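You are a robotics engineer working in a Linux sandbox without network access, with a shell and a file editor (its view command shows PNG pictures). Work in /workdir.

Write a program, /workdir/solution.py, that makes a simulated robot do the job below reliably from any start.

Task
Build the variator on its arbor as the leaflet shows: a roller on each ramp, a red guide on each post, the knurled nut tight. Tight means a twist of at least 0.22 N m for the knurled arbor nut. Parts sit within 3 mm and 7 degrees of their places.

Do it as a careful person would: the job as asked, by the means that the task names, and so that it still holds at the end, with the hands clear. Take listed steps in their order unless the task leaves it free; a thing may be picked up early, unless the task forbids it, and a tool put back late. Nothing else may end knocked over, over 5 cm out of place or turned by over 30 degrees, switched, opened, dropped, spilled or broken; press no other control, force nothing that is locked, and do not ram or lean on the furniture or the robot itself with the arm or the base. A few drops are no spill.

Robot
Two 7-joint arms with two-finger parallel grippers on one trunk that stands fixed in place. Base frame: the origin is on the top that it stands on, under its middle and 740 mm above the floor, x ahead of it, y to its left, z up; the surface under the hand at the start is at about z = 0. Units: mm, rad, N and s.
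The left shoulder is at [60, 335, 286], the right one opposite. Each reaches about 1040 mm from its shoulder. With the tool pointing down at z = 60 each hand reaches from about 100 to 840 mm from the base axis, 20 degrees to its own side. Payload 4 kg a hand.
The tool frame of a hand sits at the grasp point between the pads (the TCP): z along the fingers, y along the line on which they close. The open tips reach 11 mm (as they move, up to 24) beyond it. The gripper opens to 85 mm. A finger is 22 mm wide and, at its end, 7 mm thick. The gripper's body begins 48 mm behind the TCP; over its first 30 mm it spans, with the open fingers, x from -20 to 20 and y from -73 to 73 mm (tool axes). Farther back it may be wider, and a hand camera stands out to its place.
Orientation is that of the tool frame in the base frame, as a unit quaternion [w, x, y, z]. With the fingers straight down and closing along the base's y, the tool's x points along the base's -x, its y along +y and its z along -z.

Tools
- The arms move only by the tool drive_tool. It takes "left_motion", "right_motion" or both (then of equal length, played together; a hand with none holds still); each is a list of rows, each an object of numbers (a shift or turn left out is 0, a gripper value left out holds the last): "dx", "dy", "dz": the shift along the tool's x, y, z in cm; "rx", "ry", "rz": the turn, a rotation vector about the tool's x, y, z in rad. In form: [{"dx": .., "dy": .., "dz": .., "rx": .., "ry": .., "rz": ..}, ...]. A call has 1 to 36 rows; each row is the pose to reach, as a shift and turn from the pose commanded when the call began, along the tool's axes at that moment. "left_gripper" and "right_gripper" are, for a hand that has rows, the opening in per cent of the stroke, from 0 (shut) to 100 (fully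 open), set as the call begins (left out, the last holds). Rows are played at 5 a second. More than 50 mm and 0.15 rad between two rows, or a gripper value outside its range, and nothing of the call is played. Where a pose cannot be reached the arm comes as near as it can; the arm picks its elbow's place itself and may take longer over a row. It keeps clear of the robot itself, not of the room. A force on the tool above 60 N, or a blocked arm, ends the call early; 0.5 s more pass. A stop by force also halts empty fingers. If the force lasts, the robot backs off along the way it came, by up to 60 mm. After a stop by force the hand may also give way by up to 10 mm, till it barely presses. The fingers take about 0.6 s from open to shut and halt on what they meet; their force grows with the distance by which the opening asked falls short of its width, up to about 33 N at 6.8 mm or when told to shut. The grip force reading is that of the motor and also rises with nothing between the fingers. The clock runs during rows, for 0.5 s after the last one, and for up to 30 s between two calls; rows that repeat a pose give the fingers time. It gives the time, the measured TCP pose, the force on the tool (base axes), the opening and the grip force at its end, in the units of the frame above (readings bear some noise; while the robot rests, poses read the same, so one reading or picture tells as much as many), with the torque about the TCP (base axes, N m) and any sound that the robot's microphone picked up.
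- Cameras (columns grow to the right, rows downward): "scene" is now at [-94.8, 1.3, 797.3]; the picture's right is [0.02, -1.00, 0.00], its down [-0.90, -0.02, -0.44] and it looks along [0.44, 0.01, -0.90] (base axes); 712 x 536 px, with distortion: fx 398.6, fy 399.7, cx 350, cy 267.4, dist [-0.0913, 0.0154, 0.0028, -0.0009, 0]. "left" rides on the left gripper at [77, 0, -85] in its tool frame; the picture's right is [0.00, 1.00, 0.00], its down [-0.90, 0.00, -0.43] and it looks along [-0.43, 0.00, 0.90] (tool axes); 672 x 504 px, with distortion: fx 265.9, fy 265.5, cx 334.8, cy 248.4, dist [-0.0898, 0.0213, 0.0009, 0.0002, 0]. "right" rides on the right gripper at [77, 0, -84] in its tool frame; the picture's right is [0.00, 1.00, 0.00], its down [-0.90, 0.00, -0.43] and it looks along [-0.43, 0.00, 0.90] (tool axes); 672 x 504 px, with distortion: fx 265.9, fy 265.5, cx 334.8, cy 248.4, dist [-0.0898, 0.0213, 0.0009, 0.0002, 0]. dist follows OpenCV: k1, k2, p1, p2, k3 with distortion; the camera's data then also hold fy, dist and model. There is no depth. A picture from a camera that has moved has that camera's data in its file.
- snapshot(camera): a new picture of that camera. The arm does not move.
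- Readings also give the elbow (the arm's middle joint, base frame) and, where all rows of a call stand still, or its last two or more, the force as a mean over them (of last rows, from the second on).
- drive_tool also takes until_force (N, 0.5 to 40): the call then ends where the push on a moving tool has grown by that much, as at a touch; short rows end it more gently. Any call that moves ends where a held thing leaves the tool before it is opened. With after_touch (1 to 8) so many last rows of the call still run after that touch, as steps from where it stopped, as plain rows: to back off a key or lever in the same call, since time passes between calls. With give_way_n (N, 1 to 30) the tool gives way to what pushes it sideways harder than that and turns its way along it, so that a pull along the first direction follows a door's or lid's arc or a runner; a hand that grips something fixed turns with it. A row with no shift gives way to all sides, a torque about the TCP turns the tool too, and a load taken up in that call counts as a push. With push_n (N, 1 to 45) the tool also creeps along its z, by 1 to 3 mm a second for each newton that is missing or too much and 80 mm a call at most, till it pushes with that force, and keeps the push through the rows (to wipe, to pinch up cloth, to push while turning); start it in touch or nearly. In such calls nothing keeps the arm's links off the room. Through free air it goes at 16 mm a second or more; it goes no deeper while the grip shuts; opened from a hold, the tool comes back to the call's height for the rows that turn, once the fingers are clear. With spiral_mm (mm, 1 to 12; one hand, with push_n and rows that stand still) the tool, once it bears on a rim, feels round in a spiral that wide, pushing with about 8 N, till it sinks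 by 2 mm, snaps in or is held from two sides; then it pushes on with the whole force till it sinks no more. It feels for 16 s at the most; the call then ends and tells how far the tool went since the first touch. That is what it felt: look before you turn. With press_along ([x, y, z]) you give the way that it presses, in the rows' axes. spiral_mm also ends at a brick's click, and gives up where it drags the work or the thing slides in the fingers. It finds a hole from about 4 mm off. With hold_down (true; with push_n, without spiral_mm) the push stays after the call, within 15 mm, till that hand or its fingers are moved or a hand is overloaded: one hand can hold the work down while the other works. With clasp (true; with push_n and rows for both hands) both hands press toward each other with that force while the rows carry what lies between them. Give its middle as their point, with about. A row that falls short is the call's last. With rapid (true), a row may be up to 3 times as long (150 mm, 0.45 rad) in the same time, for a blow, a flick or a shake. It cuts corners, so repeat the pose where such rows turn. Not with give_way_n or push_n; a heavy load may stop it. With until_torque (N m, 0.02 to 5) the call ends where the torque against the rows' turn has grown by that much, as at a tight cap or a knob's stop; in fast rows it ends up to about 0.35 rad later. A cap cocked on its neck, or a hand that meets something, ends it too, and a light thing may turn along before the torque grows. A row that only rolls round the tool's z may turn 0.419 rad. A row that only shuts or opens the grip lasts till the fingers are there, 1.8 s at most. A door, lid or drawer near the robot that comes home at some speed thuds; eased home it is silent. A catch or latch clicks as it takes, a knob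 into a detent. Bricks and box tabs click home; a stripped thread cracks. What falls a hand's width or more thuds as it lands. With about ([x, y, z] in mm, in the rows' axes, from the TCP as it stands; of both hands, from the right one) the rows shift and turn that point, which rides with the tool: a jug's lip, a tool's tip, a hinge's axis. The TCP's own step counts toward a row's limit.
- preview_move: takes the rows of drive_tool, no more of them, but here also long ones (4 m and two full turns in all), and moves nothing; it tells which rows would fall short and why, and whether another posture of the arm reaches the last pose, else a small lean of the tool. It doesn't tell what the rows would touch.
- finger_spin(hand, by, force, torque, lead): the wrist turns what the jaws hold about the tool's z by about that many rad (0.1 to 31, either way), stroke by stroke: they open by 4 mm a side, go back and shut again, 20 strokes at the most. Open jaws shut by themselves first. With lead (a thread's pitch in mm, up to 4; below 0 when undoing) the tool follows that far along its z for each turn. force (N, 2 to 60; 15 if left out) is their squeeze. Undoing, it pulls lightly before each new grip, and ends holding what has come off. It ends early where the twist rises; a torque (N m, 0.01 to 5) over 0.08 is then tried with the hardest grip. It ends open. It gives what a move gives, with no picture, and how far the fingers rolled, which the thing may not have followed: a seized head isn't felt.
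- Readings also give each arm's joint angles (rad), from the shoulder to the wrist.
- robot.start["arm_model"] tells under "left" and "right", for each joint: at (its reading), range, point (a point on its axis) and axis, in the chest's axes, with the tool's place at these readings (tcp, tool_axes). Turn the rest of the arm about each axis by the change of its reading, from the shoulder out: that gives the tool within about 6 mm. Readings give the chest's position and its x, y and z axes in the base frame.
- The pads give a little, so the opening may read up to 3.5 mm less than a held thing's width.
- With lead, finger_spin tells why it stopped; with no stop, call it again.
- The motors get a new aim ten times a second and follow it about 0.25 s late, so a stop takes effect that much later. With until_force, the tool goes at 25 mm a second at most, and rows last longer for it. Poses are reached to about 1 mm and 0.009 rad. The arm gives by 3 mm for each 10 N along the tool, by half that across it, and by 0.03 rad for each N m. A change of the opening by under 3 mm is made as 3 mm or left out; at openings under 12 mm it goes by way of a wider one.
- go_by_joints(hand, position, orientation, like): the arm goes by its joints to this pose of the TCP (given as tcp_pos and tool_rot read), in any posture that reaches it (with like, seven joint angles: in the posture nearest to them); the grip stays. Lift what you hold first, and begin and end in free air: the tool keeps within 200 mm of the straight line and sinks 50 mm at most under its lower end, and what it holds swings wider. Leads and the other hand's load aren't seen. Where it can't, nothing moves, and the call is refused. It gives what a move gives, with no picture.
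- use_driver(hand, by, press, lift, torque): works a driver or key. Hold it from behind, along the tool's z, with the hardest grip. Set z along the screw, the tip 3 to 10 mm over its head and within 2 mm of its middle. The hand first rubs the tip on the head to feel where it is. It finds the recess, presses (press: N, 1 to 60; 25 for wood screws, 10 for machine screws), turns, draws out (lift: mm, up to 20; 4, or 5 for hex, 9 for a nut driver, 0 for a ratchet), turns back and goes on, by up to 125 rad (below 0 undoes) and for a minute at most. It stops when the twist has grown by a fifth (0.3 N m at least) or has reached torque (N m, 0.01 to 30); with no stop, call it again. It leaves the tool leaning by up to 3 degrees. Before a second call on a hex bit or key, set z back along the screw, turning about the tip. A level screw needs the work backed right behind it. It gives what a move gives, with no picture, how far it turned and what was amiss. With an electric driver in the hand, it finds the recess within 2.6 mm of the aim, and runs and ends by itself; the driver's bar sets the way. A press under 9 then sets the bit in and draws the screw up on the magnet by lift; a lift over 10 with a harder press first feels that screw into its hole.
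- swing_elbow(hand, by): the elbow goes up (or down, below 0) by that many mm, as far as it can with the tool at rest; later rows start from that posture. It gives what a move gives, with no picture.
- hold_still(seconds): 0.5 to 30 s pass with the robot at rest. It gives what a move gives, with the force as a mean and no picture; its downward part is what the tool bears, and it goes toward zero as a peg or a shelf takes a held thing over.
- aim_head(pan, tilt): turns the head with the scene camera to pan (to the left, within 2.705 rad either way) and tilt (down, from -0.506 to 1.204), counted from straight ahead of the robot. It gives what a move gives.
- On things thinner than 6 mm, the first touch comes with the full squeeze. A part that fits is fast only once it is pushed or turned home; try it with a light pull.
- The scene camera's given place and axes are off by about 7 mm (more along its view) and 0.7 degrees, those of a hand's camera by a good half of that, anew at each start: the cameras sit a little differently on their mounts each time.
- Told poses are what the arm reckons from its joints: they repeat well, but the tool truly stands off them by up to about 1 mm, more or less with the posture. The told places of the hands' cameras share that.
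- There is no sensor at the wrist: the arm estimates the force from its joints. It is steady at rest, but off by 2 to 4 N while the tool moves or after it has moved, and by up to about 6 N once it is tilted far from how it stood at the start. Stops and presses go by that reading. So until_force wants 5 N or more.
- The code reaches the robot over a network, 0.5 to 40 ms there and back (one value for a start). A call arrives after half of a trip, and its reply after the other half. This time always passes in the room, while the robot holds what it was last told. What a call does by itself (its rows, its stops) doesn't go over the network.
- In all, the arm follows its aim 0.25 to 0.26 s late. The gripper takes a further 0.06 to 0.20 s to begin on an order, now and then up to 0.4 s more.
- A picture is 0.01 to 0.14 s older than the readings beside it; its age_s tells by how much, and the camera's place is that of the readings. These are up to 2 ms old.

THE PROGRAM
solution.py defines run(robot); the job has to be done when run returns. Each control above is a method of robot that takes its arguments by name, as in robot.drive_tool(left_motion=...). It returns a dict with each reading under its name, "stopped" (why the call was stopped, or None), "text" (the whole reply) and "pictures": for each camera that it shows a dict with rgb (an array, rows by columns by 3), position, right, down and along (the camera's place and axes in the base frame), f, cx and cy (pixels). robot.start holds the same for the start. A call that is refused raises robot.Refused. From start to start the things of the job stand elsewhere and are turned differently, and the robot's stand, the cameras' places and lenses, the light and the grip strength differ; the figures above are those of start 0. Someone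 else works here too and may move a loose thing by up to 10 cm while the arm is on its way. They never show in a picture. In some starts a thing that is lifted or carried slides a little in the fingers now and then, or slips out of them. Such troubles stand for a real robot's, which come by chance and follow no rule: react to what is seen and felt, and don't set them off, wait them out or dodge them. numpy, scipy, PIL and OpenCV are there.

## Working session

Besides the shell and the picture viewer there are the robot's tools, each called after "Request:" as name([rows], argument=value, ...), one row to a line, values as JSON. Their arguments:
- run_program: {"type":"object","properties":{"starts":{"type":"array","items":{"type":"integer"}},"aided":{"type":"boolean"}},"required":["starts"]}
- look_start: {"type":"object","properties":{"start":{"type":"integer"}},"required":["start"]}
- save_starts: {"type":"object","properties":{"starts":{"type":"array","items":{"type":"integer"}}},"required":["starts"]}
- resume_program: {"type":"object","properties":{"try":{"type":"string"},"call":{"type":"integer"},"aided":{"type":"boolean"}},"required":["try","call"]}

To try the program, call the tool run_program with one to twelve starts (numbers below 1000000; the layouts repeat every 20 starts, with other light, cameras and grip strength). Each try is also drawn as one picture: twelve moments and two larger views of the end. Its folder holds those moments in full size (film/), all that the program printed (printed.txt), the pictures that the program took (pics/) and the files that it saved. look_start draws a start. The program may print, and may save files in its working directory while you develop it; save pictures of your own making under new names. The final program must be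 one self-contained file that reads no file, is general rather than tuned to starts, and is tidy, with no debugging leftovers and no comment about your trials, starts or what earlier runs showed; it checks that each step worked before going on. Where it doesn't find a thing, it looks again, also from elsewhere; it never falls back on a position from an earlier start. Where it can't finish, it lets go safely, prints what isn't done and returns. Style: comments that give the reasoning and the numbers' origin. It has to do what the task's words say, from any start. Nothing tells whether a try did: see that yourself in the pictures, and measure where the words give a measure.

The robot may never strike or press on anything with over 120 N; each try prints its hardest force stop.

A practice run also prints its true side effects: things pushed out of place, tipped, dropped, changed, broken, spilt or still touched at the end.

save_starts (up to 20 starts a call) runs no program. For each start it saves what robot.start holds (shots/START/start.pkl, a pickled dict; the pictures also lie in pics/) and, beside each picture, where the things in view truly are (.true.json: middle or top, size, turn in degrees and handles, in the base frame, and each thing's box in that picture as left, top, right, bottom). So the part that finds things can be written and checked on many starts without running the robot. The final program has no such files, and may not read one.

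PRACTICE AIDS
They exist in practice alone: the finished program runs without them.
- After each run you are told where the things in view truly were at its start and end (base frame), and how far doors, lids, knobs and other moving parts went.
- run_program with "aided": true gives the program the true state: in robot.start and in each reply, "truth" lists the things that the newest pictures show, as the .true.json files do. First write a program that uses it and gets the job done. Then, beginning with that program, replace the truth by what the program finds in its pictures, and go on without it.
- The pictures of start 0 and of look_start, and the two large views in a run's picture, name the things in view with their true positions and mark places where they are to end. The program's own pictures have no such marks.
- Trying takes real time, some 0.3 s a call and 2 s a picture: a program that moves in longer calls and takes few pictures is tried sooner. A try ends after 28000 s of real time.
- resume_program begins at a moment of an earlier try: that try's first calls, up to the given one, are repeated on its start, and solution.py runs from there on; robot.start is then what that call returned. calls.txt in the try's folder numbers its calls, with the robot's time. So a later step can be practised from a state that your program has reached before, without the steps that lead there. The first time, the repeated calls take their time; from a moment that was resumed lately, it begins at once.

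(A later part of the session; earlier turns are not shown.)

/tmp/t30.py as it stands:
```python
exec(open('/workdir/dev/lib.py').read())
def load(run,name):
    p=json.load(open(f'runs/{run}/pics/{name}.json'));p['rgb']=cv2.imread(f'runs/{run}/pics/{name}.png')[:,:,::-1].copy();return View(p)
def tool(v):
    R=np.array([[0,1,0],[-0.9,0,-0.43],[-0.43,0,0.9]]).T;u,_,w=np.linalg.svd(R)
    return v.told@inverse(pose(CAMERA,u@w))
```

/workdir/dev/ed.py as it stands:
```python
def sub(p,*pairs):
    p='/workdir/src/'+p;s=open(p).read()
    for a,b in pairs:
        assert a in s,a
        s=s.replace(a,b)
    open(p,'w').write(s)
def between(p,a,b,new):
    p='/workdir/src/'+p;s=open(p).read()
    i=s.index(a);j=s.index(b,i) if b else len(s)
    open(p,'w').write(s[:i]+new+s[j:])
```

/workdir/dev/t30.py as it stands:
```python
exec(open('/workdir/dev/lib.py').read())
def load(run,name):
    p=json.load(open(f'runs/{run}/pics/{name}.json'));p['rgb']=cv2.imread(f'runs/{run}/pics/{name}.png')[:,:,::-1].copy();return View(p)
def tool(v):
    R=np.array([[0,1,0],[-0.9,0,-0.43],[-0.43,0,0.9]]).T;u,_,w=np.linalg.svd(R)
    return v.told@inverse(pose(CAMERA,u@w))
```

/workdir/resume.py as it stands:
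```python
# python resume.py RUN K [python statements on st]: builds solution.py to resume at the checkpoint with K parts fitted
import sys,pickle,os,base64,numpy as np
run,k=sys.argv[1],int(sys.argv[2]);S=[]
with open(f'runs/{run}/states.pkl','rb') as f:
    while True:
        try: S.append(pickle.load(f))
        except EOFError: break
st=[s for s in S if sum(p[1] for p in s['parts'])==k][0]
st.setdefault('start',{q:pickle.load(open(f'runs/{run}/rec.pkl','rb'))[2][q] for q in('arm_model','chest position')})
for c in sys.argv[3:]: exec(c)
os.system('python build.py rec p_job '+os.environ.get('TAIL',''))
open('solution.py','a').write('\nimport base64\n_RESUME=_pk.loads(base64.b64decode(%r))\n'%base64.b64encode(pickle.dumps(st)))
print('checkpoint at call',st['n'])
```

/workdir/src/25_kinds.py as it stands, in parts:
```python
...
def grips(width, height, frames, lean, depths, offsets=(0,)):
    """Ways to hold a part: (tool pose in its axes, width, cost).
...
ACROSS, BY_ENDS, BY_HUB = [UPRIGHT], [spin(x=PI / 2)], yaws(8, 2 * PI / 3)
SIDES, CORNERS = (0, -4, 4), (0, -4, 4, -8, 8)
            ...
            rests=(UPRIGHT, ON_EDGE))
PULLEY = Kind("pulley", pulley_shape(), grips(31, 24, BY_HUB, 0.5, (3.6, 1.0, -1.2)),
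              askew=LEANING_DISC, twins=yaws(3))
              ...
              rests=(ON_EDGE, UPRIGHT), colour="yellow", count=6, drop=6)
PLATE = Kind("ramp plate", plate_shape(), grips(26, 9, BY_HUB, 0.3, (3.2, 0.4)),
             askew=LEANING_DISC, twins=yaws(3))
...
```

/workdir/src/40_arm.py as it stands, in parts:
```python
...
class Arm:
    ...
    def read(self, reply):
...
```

View /workdir/pics/a.png

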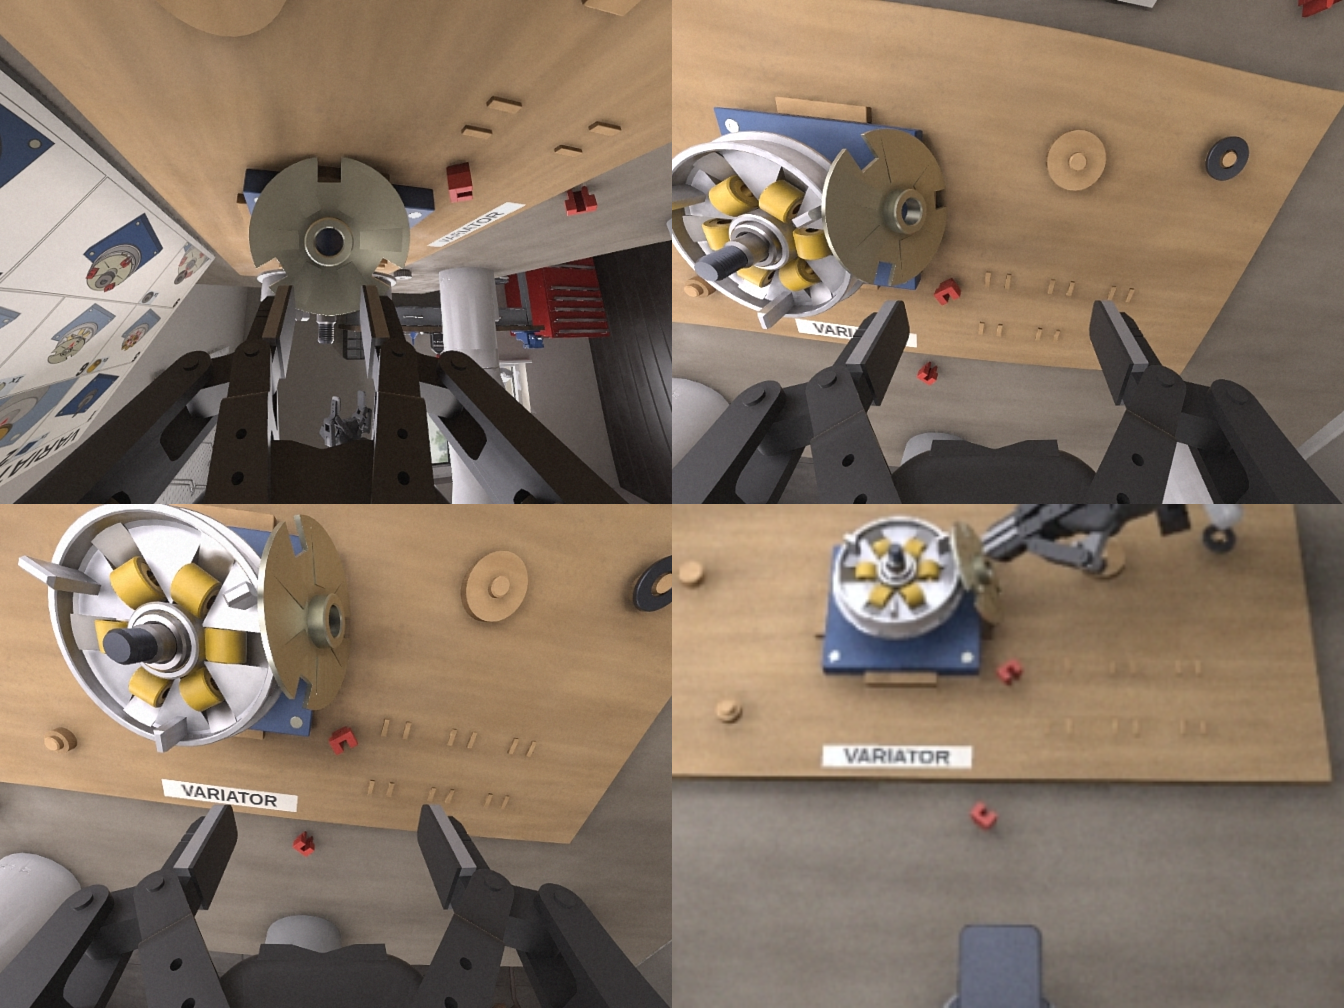

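```bash
cd /workdir; cat src/20_shapes.py src/40_arm.py
```

```text
# ---------------------------------------------------------------- the kit
# Sizes were measured on the parts. They are the kit's own; where things stand is always looked up.

THIRDS = [spin(z=PI + k * 2 * PI / 3) for k in range(3)]    # posts and notches, x pointing outward
SIXTHS = [spin(z=PI / 6 + k * PI / 3) for k in range(6)]    # roller pockets, likewise
BOARD_TOP = 12.0


def ring(inner, outer, height, bevel=0.0):
    """A ring about z with its middle at the origin; its outer edges may be bevelled."""
    top = height / 2
    shape = Shape(1.0).tube(inner, outer, bevel - top, top - bevel).wall(outer, bevel - top, top - bevel)
    if bevel:
        shape.tube(inner, outer - bevel, -top, top).circle(outer, top - bevel).circle(outer, bevel - top)
    for z in (-top, top):
        shape.circle(inner, z).circle(outer - bevel, z)
    return shape


def pulley_shape():
    """Origin at its foot: hub, rim, flange, three posts and the walls of six roller pockets."""
    shape = Shape().tube(12.5, 15.5, 0, 28).tube(46.8, 49.5, 12, 28).tube(12.5, 53.6, 9.3, 11.3)
    shape.tube(15.5, 46.8, 11, 12).circle(12.5, 28).circle(46.7, 28).circle(49.7, 28.3).circle(53.7, 11.3)
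    for pocket in SIXTHS:
        for y in (-7.6, 7.6):
            shape.line((17, y, 20), (40, y, 20), pocket)
        shape.box((21, 7.6, 12), (44, 12.1, 19.1), pocket).box((21, -12.1, 12), (44, -7.6, 19.1), pocket)
        shape.box((28, -7.5, 12), (45, 7.5, 19.1), pocket @ spin(z=PI / 6))
    for post in THIRDS:
        shape.box((37, -2.5, 19), (47.1, 2.5, 40), post)
        shape.outline([(37.5, -1.4, 42), (46.6, -1.4, 42), (46.6, 1.4, 42), (37.5, 1.4, 42)], post)
        for y in (-2.5, 2.5):
            shape.line((37, y, 39.6), (37, y, 20), post).line((47.1, y, 39.6), (47.1, y, 28), post)
    return shape


def plate_shape():
    """Origin at its foot: a hub on a disc with three notches."""
    shape = Shape().tube(7.9, 13, 0, 11.75).tube(7.9, 22, 0, 4.9).tube(7.9, 31.85, 0, 3.8)
    shape.circle(7.9, 11.75).circle(13, 11.75)
    edge = np.arcsin(6.3 / 45.7)
    for notch in THIRDS:
        shape.circle(45.7, 3.45, edge, 2 * PI / 3 - edge, notch)
        shape.outline([(45.2, -6.3, 3.45), (31.85, -6.3, 3.8), (31.85, 6.3, 3.8), (45.2, 6.3, 3.45)],
                      notch, closed=False)
        for a in (0.36, 0.82, 1.28, 1.74):
            shape.box((25, -9.5, 0), (44.6, 9.5, 3.4), notch @ spin(z=a))
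    return shape


def guide_shape():
    """Origin at its middle: a wide head above a narrow foot, with a slot that opens toward x."""
    shape = Shape(1.0).box((-6, -9, 0), (-2, 9, 8.5)).box((-6, -6, -8.5), (-2, 6, 8.5))
    shape.outline([(-6, -9, 8.5), (6, -9, 8.5), (6, -2.9, 8.5), (-2, -2.9, 8.5),
                   (-2, 2.9, 8.5), (6, 2.9, 8.5), (6, 9, 8.5), (-6, 9, 8.5)])
    shape.line((-6, -4, -8.5), (-6, 4, -8.5))
    for side in (-1, 1):
        slot, foot, head = side * 2.9, side * 6, side * 9
        shape.box((-6, min(slot, head), 0), (6, max(slot, head), 8.5))
        shape.box((-6, min(slot, foot), -8.5), (6, max(slot, foot), 8.5))
        shape.outline([(-6, head, 8.5), (-6, head, 0), (6, head, 0), (6, head, 8.5)], closed=False)
        shape.line((-6, side * 4.5, -8.5), (6, side * 4.5, -8.5))
        for x in (-6, 6):
            shape.outline([(x, head, 0), (x, foot, 0), (x, foot, -7)], closed=False)
        for x in (-2, 6):
            shape.line((x, slot, 8.5), (x, slot, -7.5))
    return shape


def arbor_shape():
    """Origin on the table under its axis: base with four screws, collar, shaft and thread."""
    shape = Shape(2.0).box((-60, -65, BOARD_TOP), (60, 65, 27))
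    shape.outline([(-60, -65, 27.3), (60, -65, 27.3), (60, 65, 27.3), (-60, 65, 27.3)])
    for x, y in grid([-50, 50], [-55, 55]):
        shape.circle(4.3, 28.2, frame=shift(x, y))
    shape.tube(0, 22, 27.3, 51.2).circle(22, 51.2).wall(22, 28, 51)
    shape.tube(0, 7.5, 51.2, 98.5).wall(7.5, 52, 98.5).tube(0, 6, 98.5, 113).wall(6, 100, 112)
    return shape


def board_shape():
    """The board that the arbor is cleated to, in the arbor's axes."""
    shape = Shape(6.0).box((-150, -350, 0), (130, 350, BOARD_TOP))
    return shape.outline([(x, y, BOARD_TOP) for x, y in ((-150, -350), (130, -350), (130, 350), (-150, 350))])


def leaflet_shape():
    """Origin on the table under the middle of its lower edge; it leans back by 30 degrees."""
    face = shift(z=0.5) @ spin(y=PI / 6)
    shape = Shape(6.0).box((0, -210, 0), (60, 210, 305), face)
    return shape.outline([(0, -210, 0), (0, 210, 0), (0, 210, 305), (0, -210, 305)], face)


# The middle of the plate as it shows from above, and when the plate lies upside down.
HUB = Shape(1.0).tube(7.9, 13, 0, 11.75).circle(7.9, 11.75).circle(13, 11.75)
HOLE = Shape(0.5).tube(7.9, 13, 0, 3.6).circle(7.9, 3.6)
ARBOR, BOARD, LEAFLET = arbor_shape(), board_shape(), leaflet_shape()
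BASE = Shape().box((-59, -64, 0), (59, 64, 28.2))          # the top of the arbor's base, within its bevel
CLEATS = Shape().box((-69, -31, 0), (69, 31, 21)).box((-31, -74, 0), (31, 74, 21))
TABLE = Shape().box((-2000, -2000, -100), (2000, 2000, 0))
WALL = Shape().box((200, -2000, 0), (400, 2000, 1500))      # behind the leaflet, from where the table ends


# ---------------------------------------------------------------- the hand (tool axes)

CAMERA = np.array([77.0, 0.0, -85.0])


def fingertip(width):
    """How far the tips stand beyond the TCP. They swing on 57.5 mm links.

    That is 11 mm when open, and 0.7 mm more by which the arm hangs lower than it reckons."""
    return np.sqrt(57.5 ** 2 - (width / 2 - 5.5) ** 2) - 32.3


@lru_cache(maxsize=None)
def fingers(width):
    """Pads, their backs, the links and the palm at a width in whole mm."""
    tip, y = fingertip(width), width / 2
    shape = Shape().box((-20, -40, -100), (20, 40, -48))
    for side in (np.eye(4), spin(z=PI)):
        shape.box((-11, y, tip - 37.5), (11, y + 7, tip), side)
        shape.box((-7.5, y + 7, tip - 37.5), (7.5, y + 12, tip - 6), side)
        shape.box((-20, y, -100), (20, min(73, y + 45), tip - 36), side)
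    return shape


# Points through the camera and the wrist. Thin things fit between them, so they need 13 mm of room.
WRIST_POINTS = (Shape().box((38, -45, -118), (101, 45, -82)).box((38, -45, -190), (80, 45, -165))
                .tube(38, 42, -350, -78).bulk(18.0))


@lru_cache(maxsize=None)
def hand_points(width):
    """Points on the outside of the fingers, closest together on the pads, and those of the wrist."""
    pads, links = Shape(), Shape()
    for box in fingers(width).boxes:
        (pads if box[1][0] < 12 else links).boxes.append(box)
    points = np.vstack([pads.bulk(4.0), links.bulk(9.0)])
    return np.vstack([points[fingers(width).gap(points) > -0.01], WRIST_POINTS])


@lru_cache(maxsize=None)
def hand_corners(width):
    """The few of those points that can be the first to meet a floor."""
    return hand_points(width)[ConvexHull(hand_points(width)).vertices]


# ---------------------------------------------------------------- the arms

class Miss(Exception):
    """A step did not work; the work is looked at anew and the step is tried again."""


UPPER_ARM, FOREARM, WRIST = 420.8, 314.4, 309.5     # link lengths, from the arm model's joints
ROW_MM, ROW_RAD = 40.0, 0.125                       # a little under the limits of a row


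def blend(A, B, share):
    """The pose that lies this share of the way from A to B."""
    return pose(A[:3, 3] + share * (B[:3, 3] - A[:3, 3]),
                pose(turn=share * rotvec(B @ inverse(A)))[:3, :3] @ A[:3, :3])


def differ(A, B):
    """Distance and angle between two poses."""
    return np.linalg.norm(A[:3, 3] - B[:3, 3]), np.linalg.norm(rotvec(B @ inverse(A)))


class Arm:
    """One arm with its gripper and camera."""

    def __init__(self, robot, name):
        self.robot, self.name = robot, name
        foot, shoulder = robot.start["arm_model"][name]["point"][:2]
        self.shoulder = np.array([foot[0], foot[1], shoulder[2]]) + robot.start["chest position"]
        self.side = np.sign(self.shoulder[1])
        self.fix = np.eye(4)        # from the camera's told pose to its true one
        self.load = None            # the part in the fingers
        self.grip = None            # the tool's pose in that part's axes
        self.span = None            # the part's width between the pads
        self.barred = []            # poses that it could not get to
        self.read(robot.start)

    def read(self, reply):
        w, *xyz = reply[self.name + "_tool_rot"]
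        self.tcp = pose(reply[self.name + "_tcp_pos"], Rotation.from_quat([*xyz, w]).as_matrix())
        self.aim = self.tcp         # the commanded pose, which rows count from
        self.width = reply[self.name + "_width"]
        self.moment = np.array(reply[self.name + "_moment"])
        self.force = np.array(reply[self.name + "_force"])  #DEV
        self.joints = reply[self.name + "_joint angles"]
        self.flipped = self.joints[5] < 0       # the wrist has passed through straight and bends the other way
        return reply

    def holding(self):
        """Whether the jaws stand at the load's width; the pads give by up to 3.5 mm."""
        return -4 < self.width - self.span < 2

    def check_grip(self):
        if self.load and not self.holding():
            raise Miss(f"the {self.load.kind.name} has slipped out of the fingers")

    def look(self):
        hand = [(fingers(int(round(self.width))), self.tcp)]
        return View(self.robot.snapshot(camera=self.name)["pictures"][self.name], self.fix, hand)

    # -- reach

    def stretch(self, T):
        """For an array of tool poses, how far each joint is from the middle (0) to the end (1) of its range.

        The joints are worked out for an elbow that stays up. Where they near their ends the arm
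        swings its elbow low instead, and nothing keeps that off the table."""
        z, y = T[:, :3, 2], T[:, :3, 1]
        wrist = T[:, :3, 3] - WRIST * z - self.shoulder
        span, along = np.linalg.norm(wrist, axis=1), unit(wrist)
        level = unit(np.cross(UP, along))
        dip = np.arccos(np.clip((FOREARM ** 2 + span ** 2 - UPPER_ARM ** 2) / (2 * FOREARM * span), -1, 1))
        fore = along * np.cos(dip)[:, None] - np.cross(along, level) * np.sin(dip)[:, None]
        hinge = unit(np.cross(fore, z))
        bend = np.arccos(np.clip((fore * z).sum(1), -1, 1))
        twist = np.arccos(np.clip((level * hinge).sum(1), -1, 1))
        roll = np.arccos(np.clip(-(hinge * y).sum(1), -1, 1))
        inward = -self.side * np.arctan2(wrist[:, 1], wrist[:, 0])
        return np.abs([(span - 490) / 230, (bend - 1.07) / 0.88, twist / 1.9, roll / 2.45,
                       (inward - 0.1) / 1.5, np.minimum(np.hypot(*wrist[:, :2].T) - 400, 0) / 190])

    def strain(self, T):
        """How awkward each of an array of tool poses is; infinite where it is out of reach."""
        shares = self.stretch(T)
        return np.where(shares.max(0) < 1, (shares ** 6).sum(0) + 0.1 * shares[3] ** 2, np.inf)

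    def facing(self, point, roll=0.0, lean=(0.0, 0.0)):
        """Tool pose at a point. Roll and lean count from the arm's own direction to that point."""
        return (pose(point) @ spin(z=heading(point - self.shoulder)) @ spin(*lean)
                @ OUTWARD @ spin(z=roll))

    def polar(self, T, wound=0.0):
        """A pose as the wrist's bearing and distance, the TCP's height, the lean and the roll.

        Paths that are even in these go round the arm's foot and never wind up the last joint."""
        wrist = T[:3, 3] - WRIST * T[:3, 2] - self.shoulder
        R = spin(z=-heading(wrist)) @ T
        lean = unit(np.cross(-UP, R[:3, 2])) * slant(-R[:3, 2])
        roll = wound + wrap(heading((OUTWARD @ spin(*-lean) @ R)[:3, 0]) - wound)
        return np.array([heading(wrist), np.hypot(*wrist[:2]), T[2, 3], *lean[:2], roll])

    @property
    def posture(self):
        """The present pose in those terms. The last joint tells which way round a roll near half a turn is."""
        return self.polar(self.aim, self.side * self.joints[6] * (not self.flipped))

    def unpolar(self, values):
        bearing, distance, height, lean_x, lean_y, roll = values
        T = spin(z=bearing) @ shift(distance) @ spin(lean_x, lean_y) @ OUTWARD @ spin(z=roll) @ shift(z=WRIST)
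        return shift(*self.shoulder[:2], height - T[2, 3]) @ T

    # -- motion

    def rows(self, poses):
        rows, turn = [], np.zeros(3)
        for S in inverse(self.aim) @ np.array(poses):
            # Past half a turn the rotation vector has to go on growing instead of flipping.
            short = rotvec(S)
            turn = min(short, short - 2 * PI * unit(short), key=lambda r: np.linalg.norm(r - turn))
            rows.append(dict(zip(("dx", "dy", "dz", "rx", "ry", "rz"), np.r_[S[:3, 3] / 10, turn].tolist())))
            if np.linalg.norm(turn) > 5.4:
                break
        return {self.name + "_motion": rows}

    def drive(self, poses, width=None, free=True, **how):
        """Play poses as rows, and tell why the call was stopped, if it was."""
        order = self.rows(poses)
        if width is not None:
            order[self.name + "_gripper"] = float(np.clip(width / 0.85, 0, 100))
        way = differ(self.aim, poses[-1])[0]
        stopped = self.read(self.robot.drive_tool(**order, **how))["stopped"]
        if not stopped and np.greater(differ(self.tcp, poses[-1]), (8, 0.1)).any():
            stopped = "it fell short"
        if not stopped:
            # The commanded pose is not told. It is reckoned along, and in free air drawn toward the
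            # reading: only a little after short moves, since the joints stick by up to a millimetre.
            self.aim = blend(poses[-1], self.tcp, free * min(0.8, 0.15 + way / 300))
        return stopped

    def follow(self, path, width=None, pace=1.0):
        """Go along path(0..1) in free air, starting and stopping gently."""
        shares = np.linspace(0, 1, 41)
        poses = [path(s) for s in shares]
        effort = np.cumsum([0] + [np.max(np.divide(differ(a, b), (ROW_MM, ROW_RAD))) / pace + 1e-6
                                  for a, b in zip(poses, poses[1:])])
        calls = int(np.ceil(effort[-1] / 20))
        count = int(effort[-1] / calls) + 3
        speed = np.minimum(np.minimum(np.arange(1, count + 1), np.arange(count, 0, -1)), 2.0)
        for call in range(calls):
            marks = (call + np.cumsum(speed) / speed.sum()) * effort[-1] / calls
            poses = [path(s) for s in np.interp(marks, effort, shares)]
            stopped = self.drive(poses, width)
            self.check_grip()
            if stopped:
                self.barred.append(path(1))
                raise Miss(f"the {self.name} arm was held up: {stopped}")

    def move(self, goal, width=None, pace=1.0):
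        start = self.aim
        self.follow(lambda s: blend(start, goal, s), width, pace)

    def allowed(self, poses):
        """Whether the robot itself finds all these poses in reach and clear of its own body."""
        return not any("fall short" in key for key in self.robot.preview_move(**self.rows(poses)))

    def feel(self, goal, way, force, step):
        """Come to goal from the side that way points to, in rows of this step; tell if a touch ended it.

        The tool trails its aim by up to a millimetre, but steadily while it keeps its direction.
        So the rows count from the reading, and the first of them takes that error out."""
        while True:
            self.aim = self.tcp
            length = (self.tcp[:3, 3] - goal[:3, 3]) @ way
            count = max(1, int(np.ceil(length / step)))
            poses = [pose(way * length * (1 - (k + 1) / count)) @ goal for k in range(min(count, 36))]
            stopped = self.drive(poses, free=False, until_force=force)
            self.check_grip()
            if stopped or count <= 36:
                return bool(stopped)

    def jaws(self, width):
        self.drive([self.aim], width, free=False)

    def unflip(self):
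        """Bring a flipped wrist back. With the tool leaning out toward the forearm's line, it sways little."""
        self.move(self.aim @ shift(z=-WRIST) @ spin(y=0.7) @ shift(z=WRIST))
        *xyz, w = Rotation.from_matrix(self.aim[:3, :3]).as_quat().tolist()
        self.read(self.robot.go_by_joints(hand=self.name, position=self.aim[:3, 3].tolist(), orientation=[w, *xyz],
                                          like=[*self.joints[:4], 0, abs(self.joints[5]), 0]))
```

```bash
cd /workdir; python - <<'E'
exec(open('dev/ed.py').read())
sub('src/25_kinds.py',
 ('grips(26, 9, BY_HUB, 0.3, (3.2, 0.4)),','grips(26, 9, BY_HUB, 0.3, (3.2, 2.4), CORNERS),'),
 ('grips(31, 24, BY_HUB, 0.5, (3.6, 1.0, -1.2)),','grips(31, 24, BY_HUB, 0.5, (3.6, 1.0), CORNERS),'))
E
cat dev/p_redrop.py; TAIL=p_redrop python resume.py 052_start210 9 "st=S[-1]"
```

```text
# development only: lets go of the next part again and again near the stack, to practise the recovery
_put0=Job.put; _rng=np.random.default_rng(int(_tm.time())%1000); _left=[7]
class _Dropped(Exception): pass
def _put(self,arm,plan):
    b=self.bench;part=arm.load
    if _left[0] and plan.seating:
        height=SHAFT_TOP+12-apply(plan.goal,part.kind.cloud)[:,2].min()
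        path=b.route(arm,arm.polar(shift(z=height)@plan.goal@arm.grip),arm.width)
        if path:
            _left[0]-=1;far=_rng.uniform(6,65)
            share=next(s for s in np.linspace(0.3,1,71) if apart(path(s)@inverse(arm.grip),b.arbor)<far or s==1)
            arm.follow(lambda s:path(s*share))
            _log('DROP',part.kind.name,'share %.2f'%share,(arm.tcp@inverse(arm.grip)-b.arbor)[:3,3])
            arm.drive([path(min(1,share+0.02)),path(min(1,share+0.04))],arm.span+6);arm.jaws(0)
            self.recover();raise _Dropped()
    return _put0(self,arm,plan)
Job.put=_put
_adv=Job.advance; _n=[0]; _t0=_tm.time()
def _advance(self,part):
    _n[0]+=1
    if _n[0]>7 or _tm.process_time()>1300: raise SystemError('given up')
    return _adv(self,part)
Job.advance=_advance
def _build(self):
    part=next(p for p in self.bench.parts if not p.fitted)
    while True:
        try: return _log('RESULT',self.fit_part(part),'drops left',_left)
        except _Dropped: _checkpoint(self); _n[0]=0
Job.build=_build
2373 lines
checkpoint at call 101Traceback (most recent call last):
  File "<stdin>", line 2, in <module>
  File "<string>", line 2, in sub
FileNotFoundError: [Errno 2] No such file or directory: '/workdir/src/src/25_kinds.py'
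```

```bash
cd /workdir; python - <<'E'
exec(open('dev/ed.py').read())
sub('25_kinds.py',
 ('grips(26, 9, BY_HUB, 0.3, (3.2, 0.4)),','grips(26, 9, BY_HUB, 0.3, (3.2, 2.4), CORNERS),'),
 ('grips(31, 24, BY_HUB, 0.5, (3.6, 1.0, -1.2)),','grips(31, 24, BY_HUB, 0.5, (3.6, 1.0), CORNERS),'))
E
TAIL=p_redrop python resume.py 052_start210 9 "st=S[-1]"
```

```text
2373 lines
checkpoint at call 101
```

Request:
resume_program(try="052_start210", call=583, aided=true)

```text
start 210: the program ran to its end; ended at 1452 s after 394 calls; force stops 0; side effects: none; picture: runs/055_start210/film.png
truly, at the start (base frame, mm): brass spacer middle [265.0, 230.0, 23.0], turned -90.0 degrees; drive boss middle [214.0, 210.0, 29.0], turned 36.0 degrees; variator pulley middle [395.0, 280.0, 33.0], turned -90.0 degrees; roller weight middle [255.0, -40.0, 21.0], turned -90.0 degrees; roller weight middle [255.0, -95.0, 21.0], turned -90.0 degrees; roller weight middle [255.0, -150.0, 21.0], turned -90.0 degrees; roller weight middle [310.0, -40.0, 21.0], turned -90.0 degrees; roller weight middle [310.0, -95.0, 21.0], turned -90.0 degrees; roller weight middle [310.0, -150.0, 21.0], turned -90.0 degrees; ramp plate middle [415.0, -80.0, 26.0], turned -90.0 degrees; slide guide middle [181.0, 14.0, 9.0], turned -38.0 degrees; slide guide middle [299.0, 0.0, 21.0], turned -143.0 degrees; slide guide middle [537.0, -217.0, 6.0], turned 31.0 degrees; arbor washer middle [435.0, -185.0, 22.0], turned -90.0 degrees; knurled arbor nut middle [179.0, 351.0, 8.0], turned 13.0 degrees; variator leaflet middle [609.0, 95.0, 133.0], turned -90.0 degrees
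truly, at the end (base frame, mm): drive boss middle [363.0, 84.0, 74.0], turned -1.0 degrees; variator pulley middle [363.0, 84.0, 78.0], turned -94.0 degrees; roller weight middle [365.0, 108.0, 77.0], turned -94.0 degrees; roller weight middle [342.0, 97.0, 77.0], turned 147.0 degrees; roller weight middle [340.0, 73.0, 77.0], turned -156.0 degrees; roller weight middle [361.0, 59.0, 77.0], turned -93.0 degrees; ramp plate middle [275.0, 168.0, 20.0], turned 94.0 degrees; slide guide middle [181.0, 14.0, 9.0], turned -38.0 degrees; slide guide middle [301.0, -6.0, 21.0], turned -143.0 degrees; slide guide middle [537.0, -217.0, 6.0], turned 31.0 degrees; arbor washer middle [436.0, -192.0, 22.0], turned -90.0 degrees; knurled arbor nut middle [179.0, 351.0, 8.0], turned 13.0 degrees; variator arbor middle [363.0, 84.0, 63.0], turned -90.0 degrees; variator parts board middle [353.0, 84.0, 13.0], turned -90.0 degrees; variator leaflet middle [609.0, 95.0, 133.0], turned -90.0 degrees
ion.py", line 2365, in _advance
    if _n[0]>7 or _tm.process_time()>1300: raise SystemError('given up')
                                           ^^^^^^^^^^^^^^^^^^^^^^^^^^^^^
SystemError: given up

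calls 393 real 1619 s cpu 569 s
```

```bash
cd /workdir; grep -v "turn \|pulley \[" runs/055_start210/log.txt | cut -c1-200 | head -130
```

```text
[19 703s] PRINT The ramp plate is not where it was; looking round there.
[46 796s]   hub 0.46 hole 0.12
[46 796s] FOUND ramp plate [372.    17.88  52.15] tilt 64 yaw -4.4 m 0.51 true-est [-0.82  1.34  0.28] tilt 64 yaw -132.0
[46 796s]   plan right cost 5.3 span 26 seat rise 0.0 lean 0.86 [-10.33   0.    30.2 ]
[52 808s]   hover [-1.26  2.1   0.  ] score 0.70
[55 812s]   grip [ 0.17 -0.13  0.25] width 26.0 26 [ 2.  -0.6  1.3]
[56 814s]      held true-est [ 0.22 -0.02 -1.29] tilt 64 yaw -133.0 est tilt 64
[58 820s] DROP ramp plate share 0.86 [ -2.1   -6.41 148.3 ]
[61 824s] CHECKPOINT 9 missing [] cpu 163
[80 843s]   hub 0.18 hole -0.02
[80 843s]      re 0.38 [0.26 0.27 0.33]
[80 843s]      re 0.45 [-0.14 -0.12  0.17]
[80 843s]      re 0.53 [ 0.08 -0.21 -0.31]
[80 843s] FOUND ramp plate [358.32  76.3  111.3 ] tilt 43 yaw -113.0 m 0.30 true-est [ 0.28  1.41 -2.56] tilt 46 yaw 20.0
[80 843s]   plan left cost 3.1 span 26 seat rise 0.0 lean 0.76 [-0.    0.   30.51]
[88 873s]   hover [-0.61 -1.13  0.  ] score 0.13
[88 873s] PRINT the ramp plate is no longer seen where it was
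[99 880s]   hub 0.49 hole 0.14
[99 880s] FOUND ramp plate [359.77  77.72 107.6 ] tilt 45 yaw -114.8 m 0.50 true-est [-0.92 -0.04  1.21] tilt 46 yaw 20.0
[99 880s]   plan left cost 3.7 span 26 seat rise 0.0 lean 0.78 [-0.   -0.   30.51]
[103 892s]   hover [-0.56 -0.41  0.  ] score 0.56
[106 897s]   grip [-0.25 -0.16 -0.02] width 26.0 26 [-2.5 -1.6  0.7]
[107 899s]      held true-est [-0.26  0.21 -0.55] tilt 46 yaw 20.0 est tilt 45
[109 901s] DROP ramp plate share 0.30 [ -5.66   7.46 145.35]
[112 905s] CHECKPOINT 9 missing [] cpu 203
[131 925s] PRINT The ramp plate is not where it was; looking round there.
[167 1028s]   hub 0.50 hole -0.07
[167 1028s]      re 0.38 [ 0.9   0.05 -0.74]
[167 1028s]      re 0.45 [-0.49 -0.07 -1.19]
[167 1028s] FOUND ramp plate [351.54  86.76 111.9 ] tilt 45 yaw 138.3 m 0.61 true-est [-0.66  1.16  0.97] tilt 45 yaw 32.0
[167 1028s]   plan right cost 3.6 span 26 seat rise 0.0 lean 0.53 [-10.33   0.    30.2 ]
[172 1042s] PRINT the right arm was held up: it fell short
[185 1052s]   hub 0.48 hole 0.05
[185 1052s] FOUND ramp plate [361.39  93.05 111.59] tilt 44 yaw 134.4 m 0.52 true-est [-0.94  0.21 -1.85] tilt 51 yaw 25.0
[185 1052s]   plan left cost 3.0 span 26 seat rise 0.0 lean 0.76 [ 0.    0.   30.51]
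[192 1071s]   hover [ 0.45 -0.72  0.  ] score 0.52
[195 1075s]   grip [-0.18 -0.45  0.9 ] width 26.0 26 [-0.6 -0.3  3. ]
[196 1077s]      held true-est [ 1.25 -1.48  1.2 ] tilt 50 yaw 25.0 est tilt 43
[198 1079s] DROP ramp plate share 0.30 [-13.56   7.38 144.52]
[201 1082s] CHECKPOINT 9 missing [] cpu 368
[220 1104s] PRINT The ramp plate is not where it was; looking round there.
[238 1144s]   hub 0.59 hole -0.16
[238 1144s] FOUND ramp plate [305.95 166.77  22.4 ] tilt 14 yaw 31.5 m 0.81 true-est [-0.95  1.79  0.91] tilt 14 yaw 62.0
[238 1144s]   plan right cost 1.4 span 26 seat rise 0.0 lean 0.25 [ 0.   -0.   30.51]
[245 1160s]   hover [-0.42  0.22  0.  ] score 0.76
[248 1165s]   grip [-0.37  0.05  0.22] width 26.0 26 [ 1.9 -1.   3.7]
[249 1167s]      held true-est [ 0.89 -0.95 -0.77] tilt 14 yaw 62.0 est tilt 14
[249 1167s] PRINT no clear way for the right arm
[253 1176s] DROP ramp plate share 0.46 [-29.93  45.94 131.46]
[256 1179s] CHECKPOINT 9 missing [] cpu 416
[275 1199s] PRINT The ramp plate is not where it was; looking round there.
[293 1257s]   hub 0.00 hole 0.87
[293 1257s] FOUND ramp plate [280.37 167.11  22.76] tilt 10 yaw -116.3 m 0.62 true-est [ 1.47  0.27 -8.54] tilt 170 yaw 94.0
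[293 1257s] PRINT no way was found to get at the ramp plate; pushing it aside
[298 1284s]   shove [-1. -0. -0.] [-14.57   0.49   0.45] [ 1.4 -1.5  0.1]
[309 1293s]   hub 0.01 hole 0.85
[309 1293s] FOUND ramp plate [275.36 167.85  22.56] tilt 9 yaw -117.0 m 0.63 true-est [ 0.33 -0.48 -8.37] tilt 171 yaw 93.0
[309 1293s] PRINT no way was found to get at the ramp plate; pushing it aside
[314 1311s]   shove [-0.  1. -0.] [ 0.24 13.85 -0.65] [ 1.2 -2.2 -0.1]
[325 1318s]   hub 0.04 hole 0.86
[325 1318s] FOUND ramp plate [274.97 167.54  22.55] tilt 9 yaw -116.2 m 0.63 true-est [ 0.85  0.04 -8.35] tilt 171 yaw 94.0
[325 1318s] PRINT no way was found to get at the ramp plate; pushing it aside
[330 1338s]   shove [-0.71 -0.71 -0.  ] [-9.74 -9.81  0.17] [ 2.  -2.  -0.2]
[341 1346s]   hub 0.03 hole 0.85
[341 1346s] FOUND ramp plate [275.2  167.38  22.36] tilt 9 yaw -116.2 m 0.63 true-est [ 0.61  0.2  -8.16] tilt 171 yaw 94.0
[341 1346s] PRINT no way was found to get at the ramp plate; pushing it aside
[346 1365s]   shove [ 0.71  0.71 -0.  ] [ 9.39 10.11 -0.02] [-0.1 -1.8  0.5]
[357 1373s]   hub 0.02 hole 0.86
[357 1373s] FOUND ramp plate [275.1  167.68  22.69] tilt 9 yaw -116.2 m 0.64 true-est [ 0.73 -0.1  -8.49] tilt 171 yaw 94.0
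[357 1373s] PRINT no way was found to get at the ramp plate; pushing it aside
[357 1373s] PRINT no clear way for the right arm
[368 1396s]   hub 0.04 hole 0.86
[368 1396s] FOUND ramp plate [275.07 167.5   22.54] tilt 9 yaw -116.3 m 0.64 true-est [ 0.74  0.08 -8.35] tilt 171 yaw 94.0
[368 1396s] PRINT no way was found to get at the ramp plate; pushing it aside
[376 1423s]   shove [ 0. -1. -0.] [ -0.23 -13.8   -0.23] [-1.2  2.4  0.8]
[387 1430s]   hub -0.03 hole 0.80
[387 1430s] FOUND ramp plate [275.57 166.66  21.7 ] tilt 9 yaw -116.1 m 0.57 true-est [ 0.22  0.93 -7.51] tilt 171 yaw 94.0
[387 1430s] PRINT no way was found to get at the ramp plate; pushing it aside
[392 1450s]   shove [ 1.  0. -0.] [14.43 -0.2   0.06] [-3.   0.2  1.2]
[393 1452s] Traceback (most recent call last):
  File "solution.py", line 2335, in run
    try: _run(robot)
         ~~~~^^^^^^^
  File "solution.py", line 2259, in run
    job.build()
    ~~~~~~~~~^^
  File "solution.py", line 2371, in _build
                              ~~~~~~~~~~~~~^^^^^^
  File "solution.py", line 2231, in fit_part
    if self.persist(lambda: self.advance(part) or part.fitted, 10):
       ~~~~~~~~~~~~^^^^^^^^^^^^^^^^^^^^^^^^^^^^^^^^^^^^^^^^^^^^^^^
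  File "solution.py", line 2219, in persist
    if step():
       ~~~~^^
  File "solution.py", line 2231, in <lambda>
    if self.persist(lambda: self.advance(part) or part.fitted, 10):
                            ~~~~~~~~~~~~^^^^^^
  File "solution.py", line 2365, in _advance
    if _n[0]>7 or _tm.process_time()>1300: raise SystemError('given up')
                                           ^^^^^^^^^^^^^^^^^^^^^^^^^^^^^
SystemError: given up
```

```bash
cd /workdir; cat /tmp/t61.py; python /tmp/t61.py 055_start210; cat /tmp/t56.py | head -50; cat resume.py
```

```text
exec(open('/tmp/t56.py').read())
run=sys.argv[1];N=[n for n in names_of(run) if 'scene' not in n][-6:];S=[n for n in names_of(run) if 'scene' in n][-2:]
I=[cv2.resize(load(run,n).rgb,(420,315)) for n in N+S]
cam.save('a.png',np.vstack([np.hstack(I[:4]),np.hstack(I[4:])]))
exec(open('/tmp/t30.py').read())
import os,time
class Fake:
    def __init__(s,k): s.start=pickle.load(open(f'shots/{k}/start.pkl','rb'))
    def preview_move(s,**k): return {}
def names_of(run): return sorted((f[:-4] for f in os.listdir(f'runs/{run}/pics') if f.endswith('.png')), key=lambda s:int(s.split('_')[0]))
def bench_of(run):
    """bench with arbor, leaflet and camera mounts worked out from a final run's pictures"""
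    b=Bench(Fake(int(run.split('start')[1])%20));N=names_of(run);f=f'/tmp/b_{run}.pkl'
    if not os.path.exists(f):
        v=load(run,[n for n in N if 'scene' in n][1]);A=find_arbor(v)
        ruler=fit(BOARD,A,[v],(3,3,15,.01,.01,.02),6);L=find_leaflet(v,ruler);F={}
        for h in('right','left'):
            views=[];fix=np.eye(4)
            for n in [n for n in N if h in n][1:9]:
                view=load(run,n);view.hand=[(fingers(85),tool(view))];view.pose=view.told@fix
                near=steps(15 if views else 39,1.5)
                score,seen=search(ARBOR,[A@spin(z=y) for y in steps(.04,.02)],grid(near,near,[0]),[view],1.5)[0]
                if score>.12:
                    fix,A=adjust(views+[view],[A]*len(views)+[seen],fix,A);views.append(view)
            views=[v for v in views if match(ARBOR,A,[v])>.35]
            F[h],A=adjust(views,[A]*len(views),fix,A)
        pickle.dump((A,L,F,ruler),open(f,'wb'))
    A,L,F,b.ruler=pickle.load(open(f,'rb'));b.arbor=b.board=A;b.leaflet=A@L
    for a in b.arms: a.fix=F[a.name]
    def V(n,w=85):
        v=load(run,n);v.hand=[(fingers(w),tool(v))];v.pose=v.told@F[n.split('_')[1]];return v
    return b,V
def seat_all(b,k):
    for p in b.parts[:k]: p.pose=free_seats(b,p.kind)[0]@shift(-1.3*(p.kind is ROLLER));p.fitted=True
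_truth=lambda *a:''
# python resume.py RUN K [python statements on st]: builds solution.py to resume at the checkpoint with K parts fitted
import sys,pickle,os,base64,numpy as np
run,k=sys.argv[1],int(sys.argv[2]);S=[]
with open(f'runs/{run}/states.pkl','rb') as f:
    while True:
        try: S.append(pickle.load(f))
        except EOFError: break
st=[s for s in S if sum(p[1] for p in s['parts'])==k][0]
st.setdefault('start',{q:pickle.load(open(f'runs/{run}/rec.pkl','rb'))[2][q] for q in('arm_model','chest position')})
for c in sys.argv[3:]: exec(c)
os.system('python build.py rec p_job '+os.environ.get('TAIL',''))
open('solution.py','a').write('\nimport base64\n_RESUME=_pk.loads(base64.b64decode(%r))\n'%base64.b64encode(pickle.dumps(st)))
print('checkpoint at call',st['n'])
```

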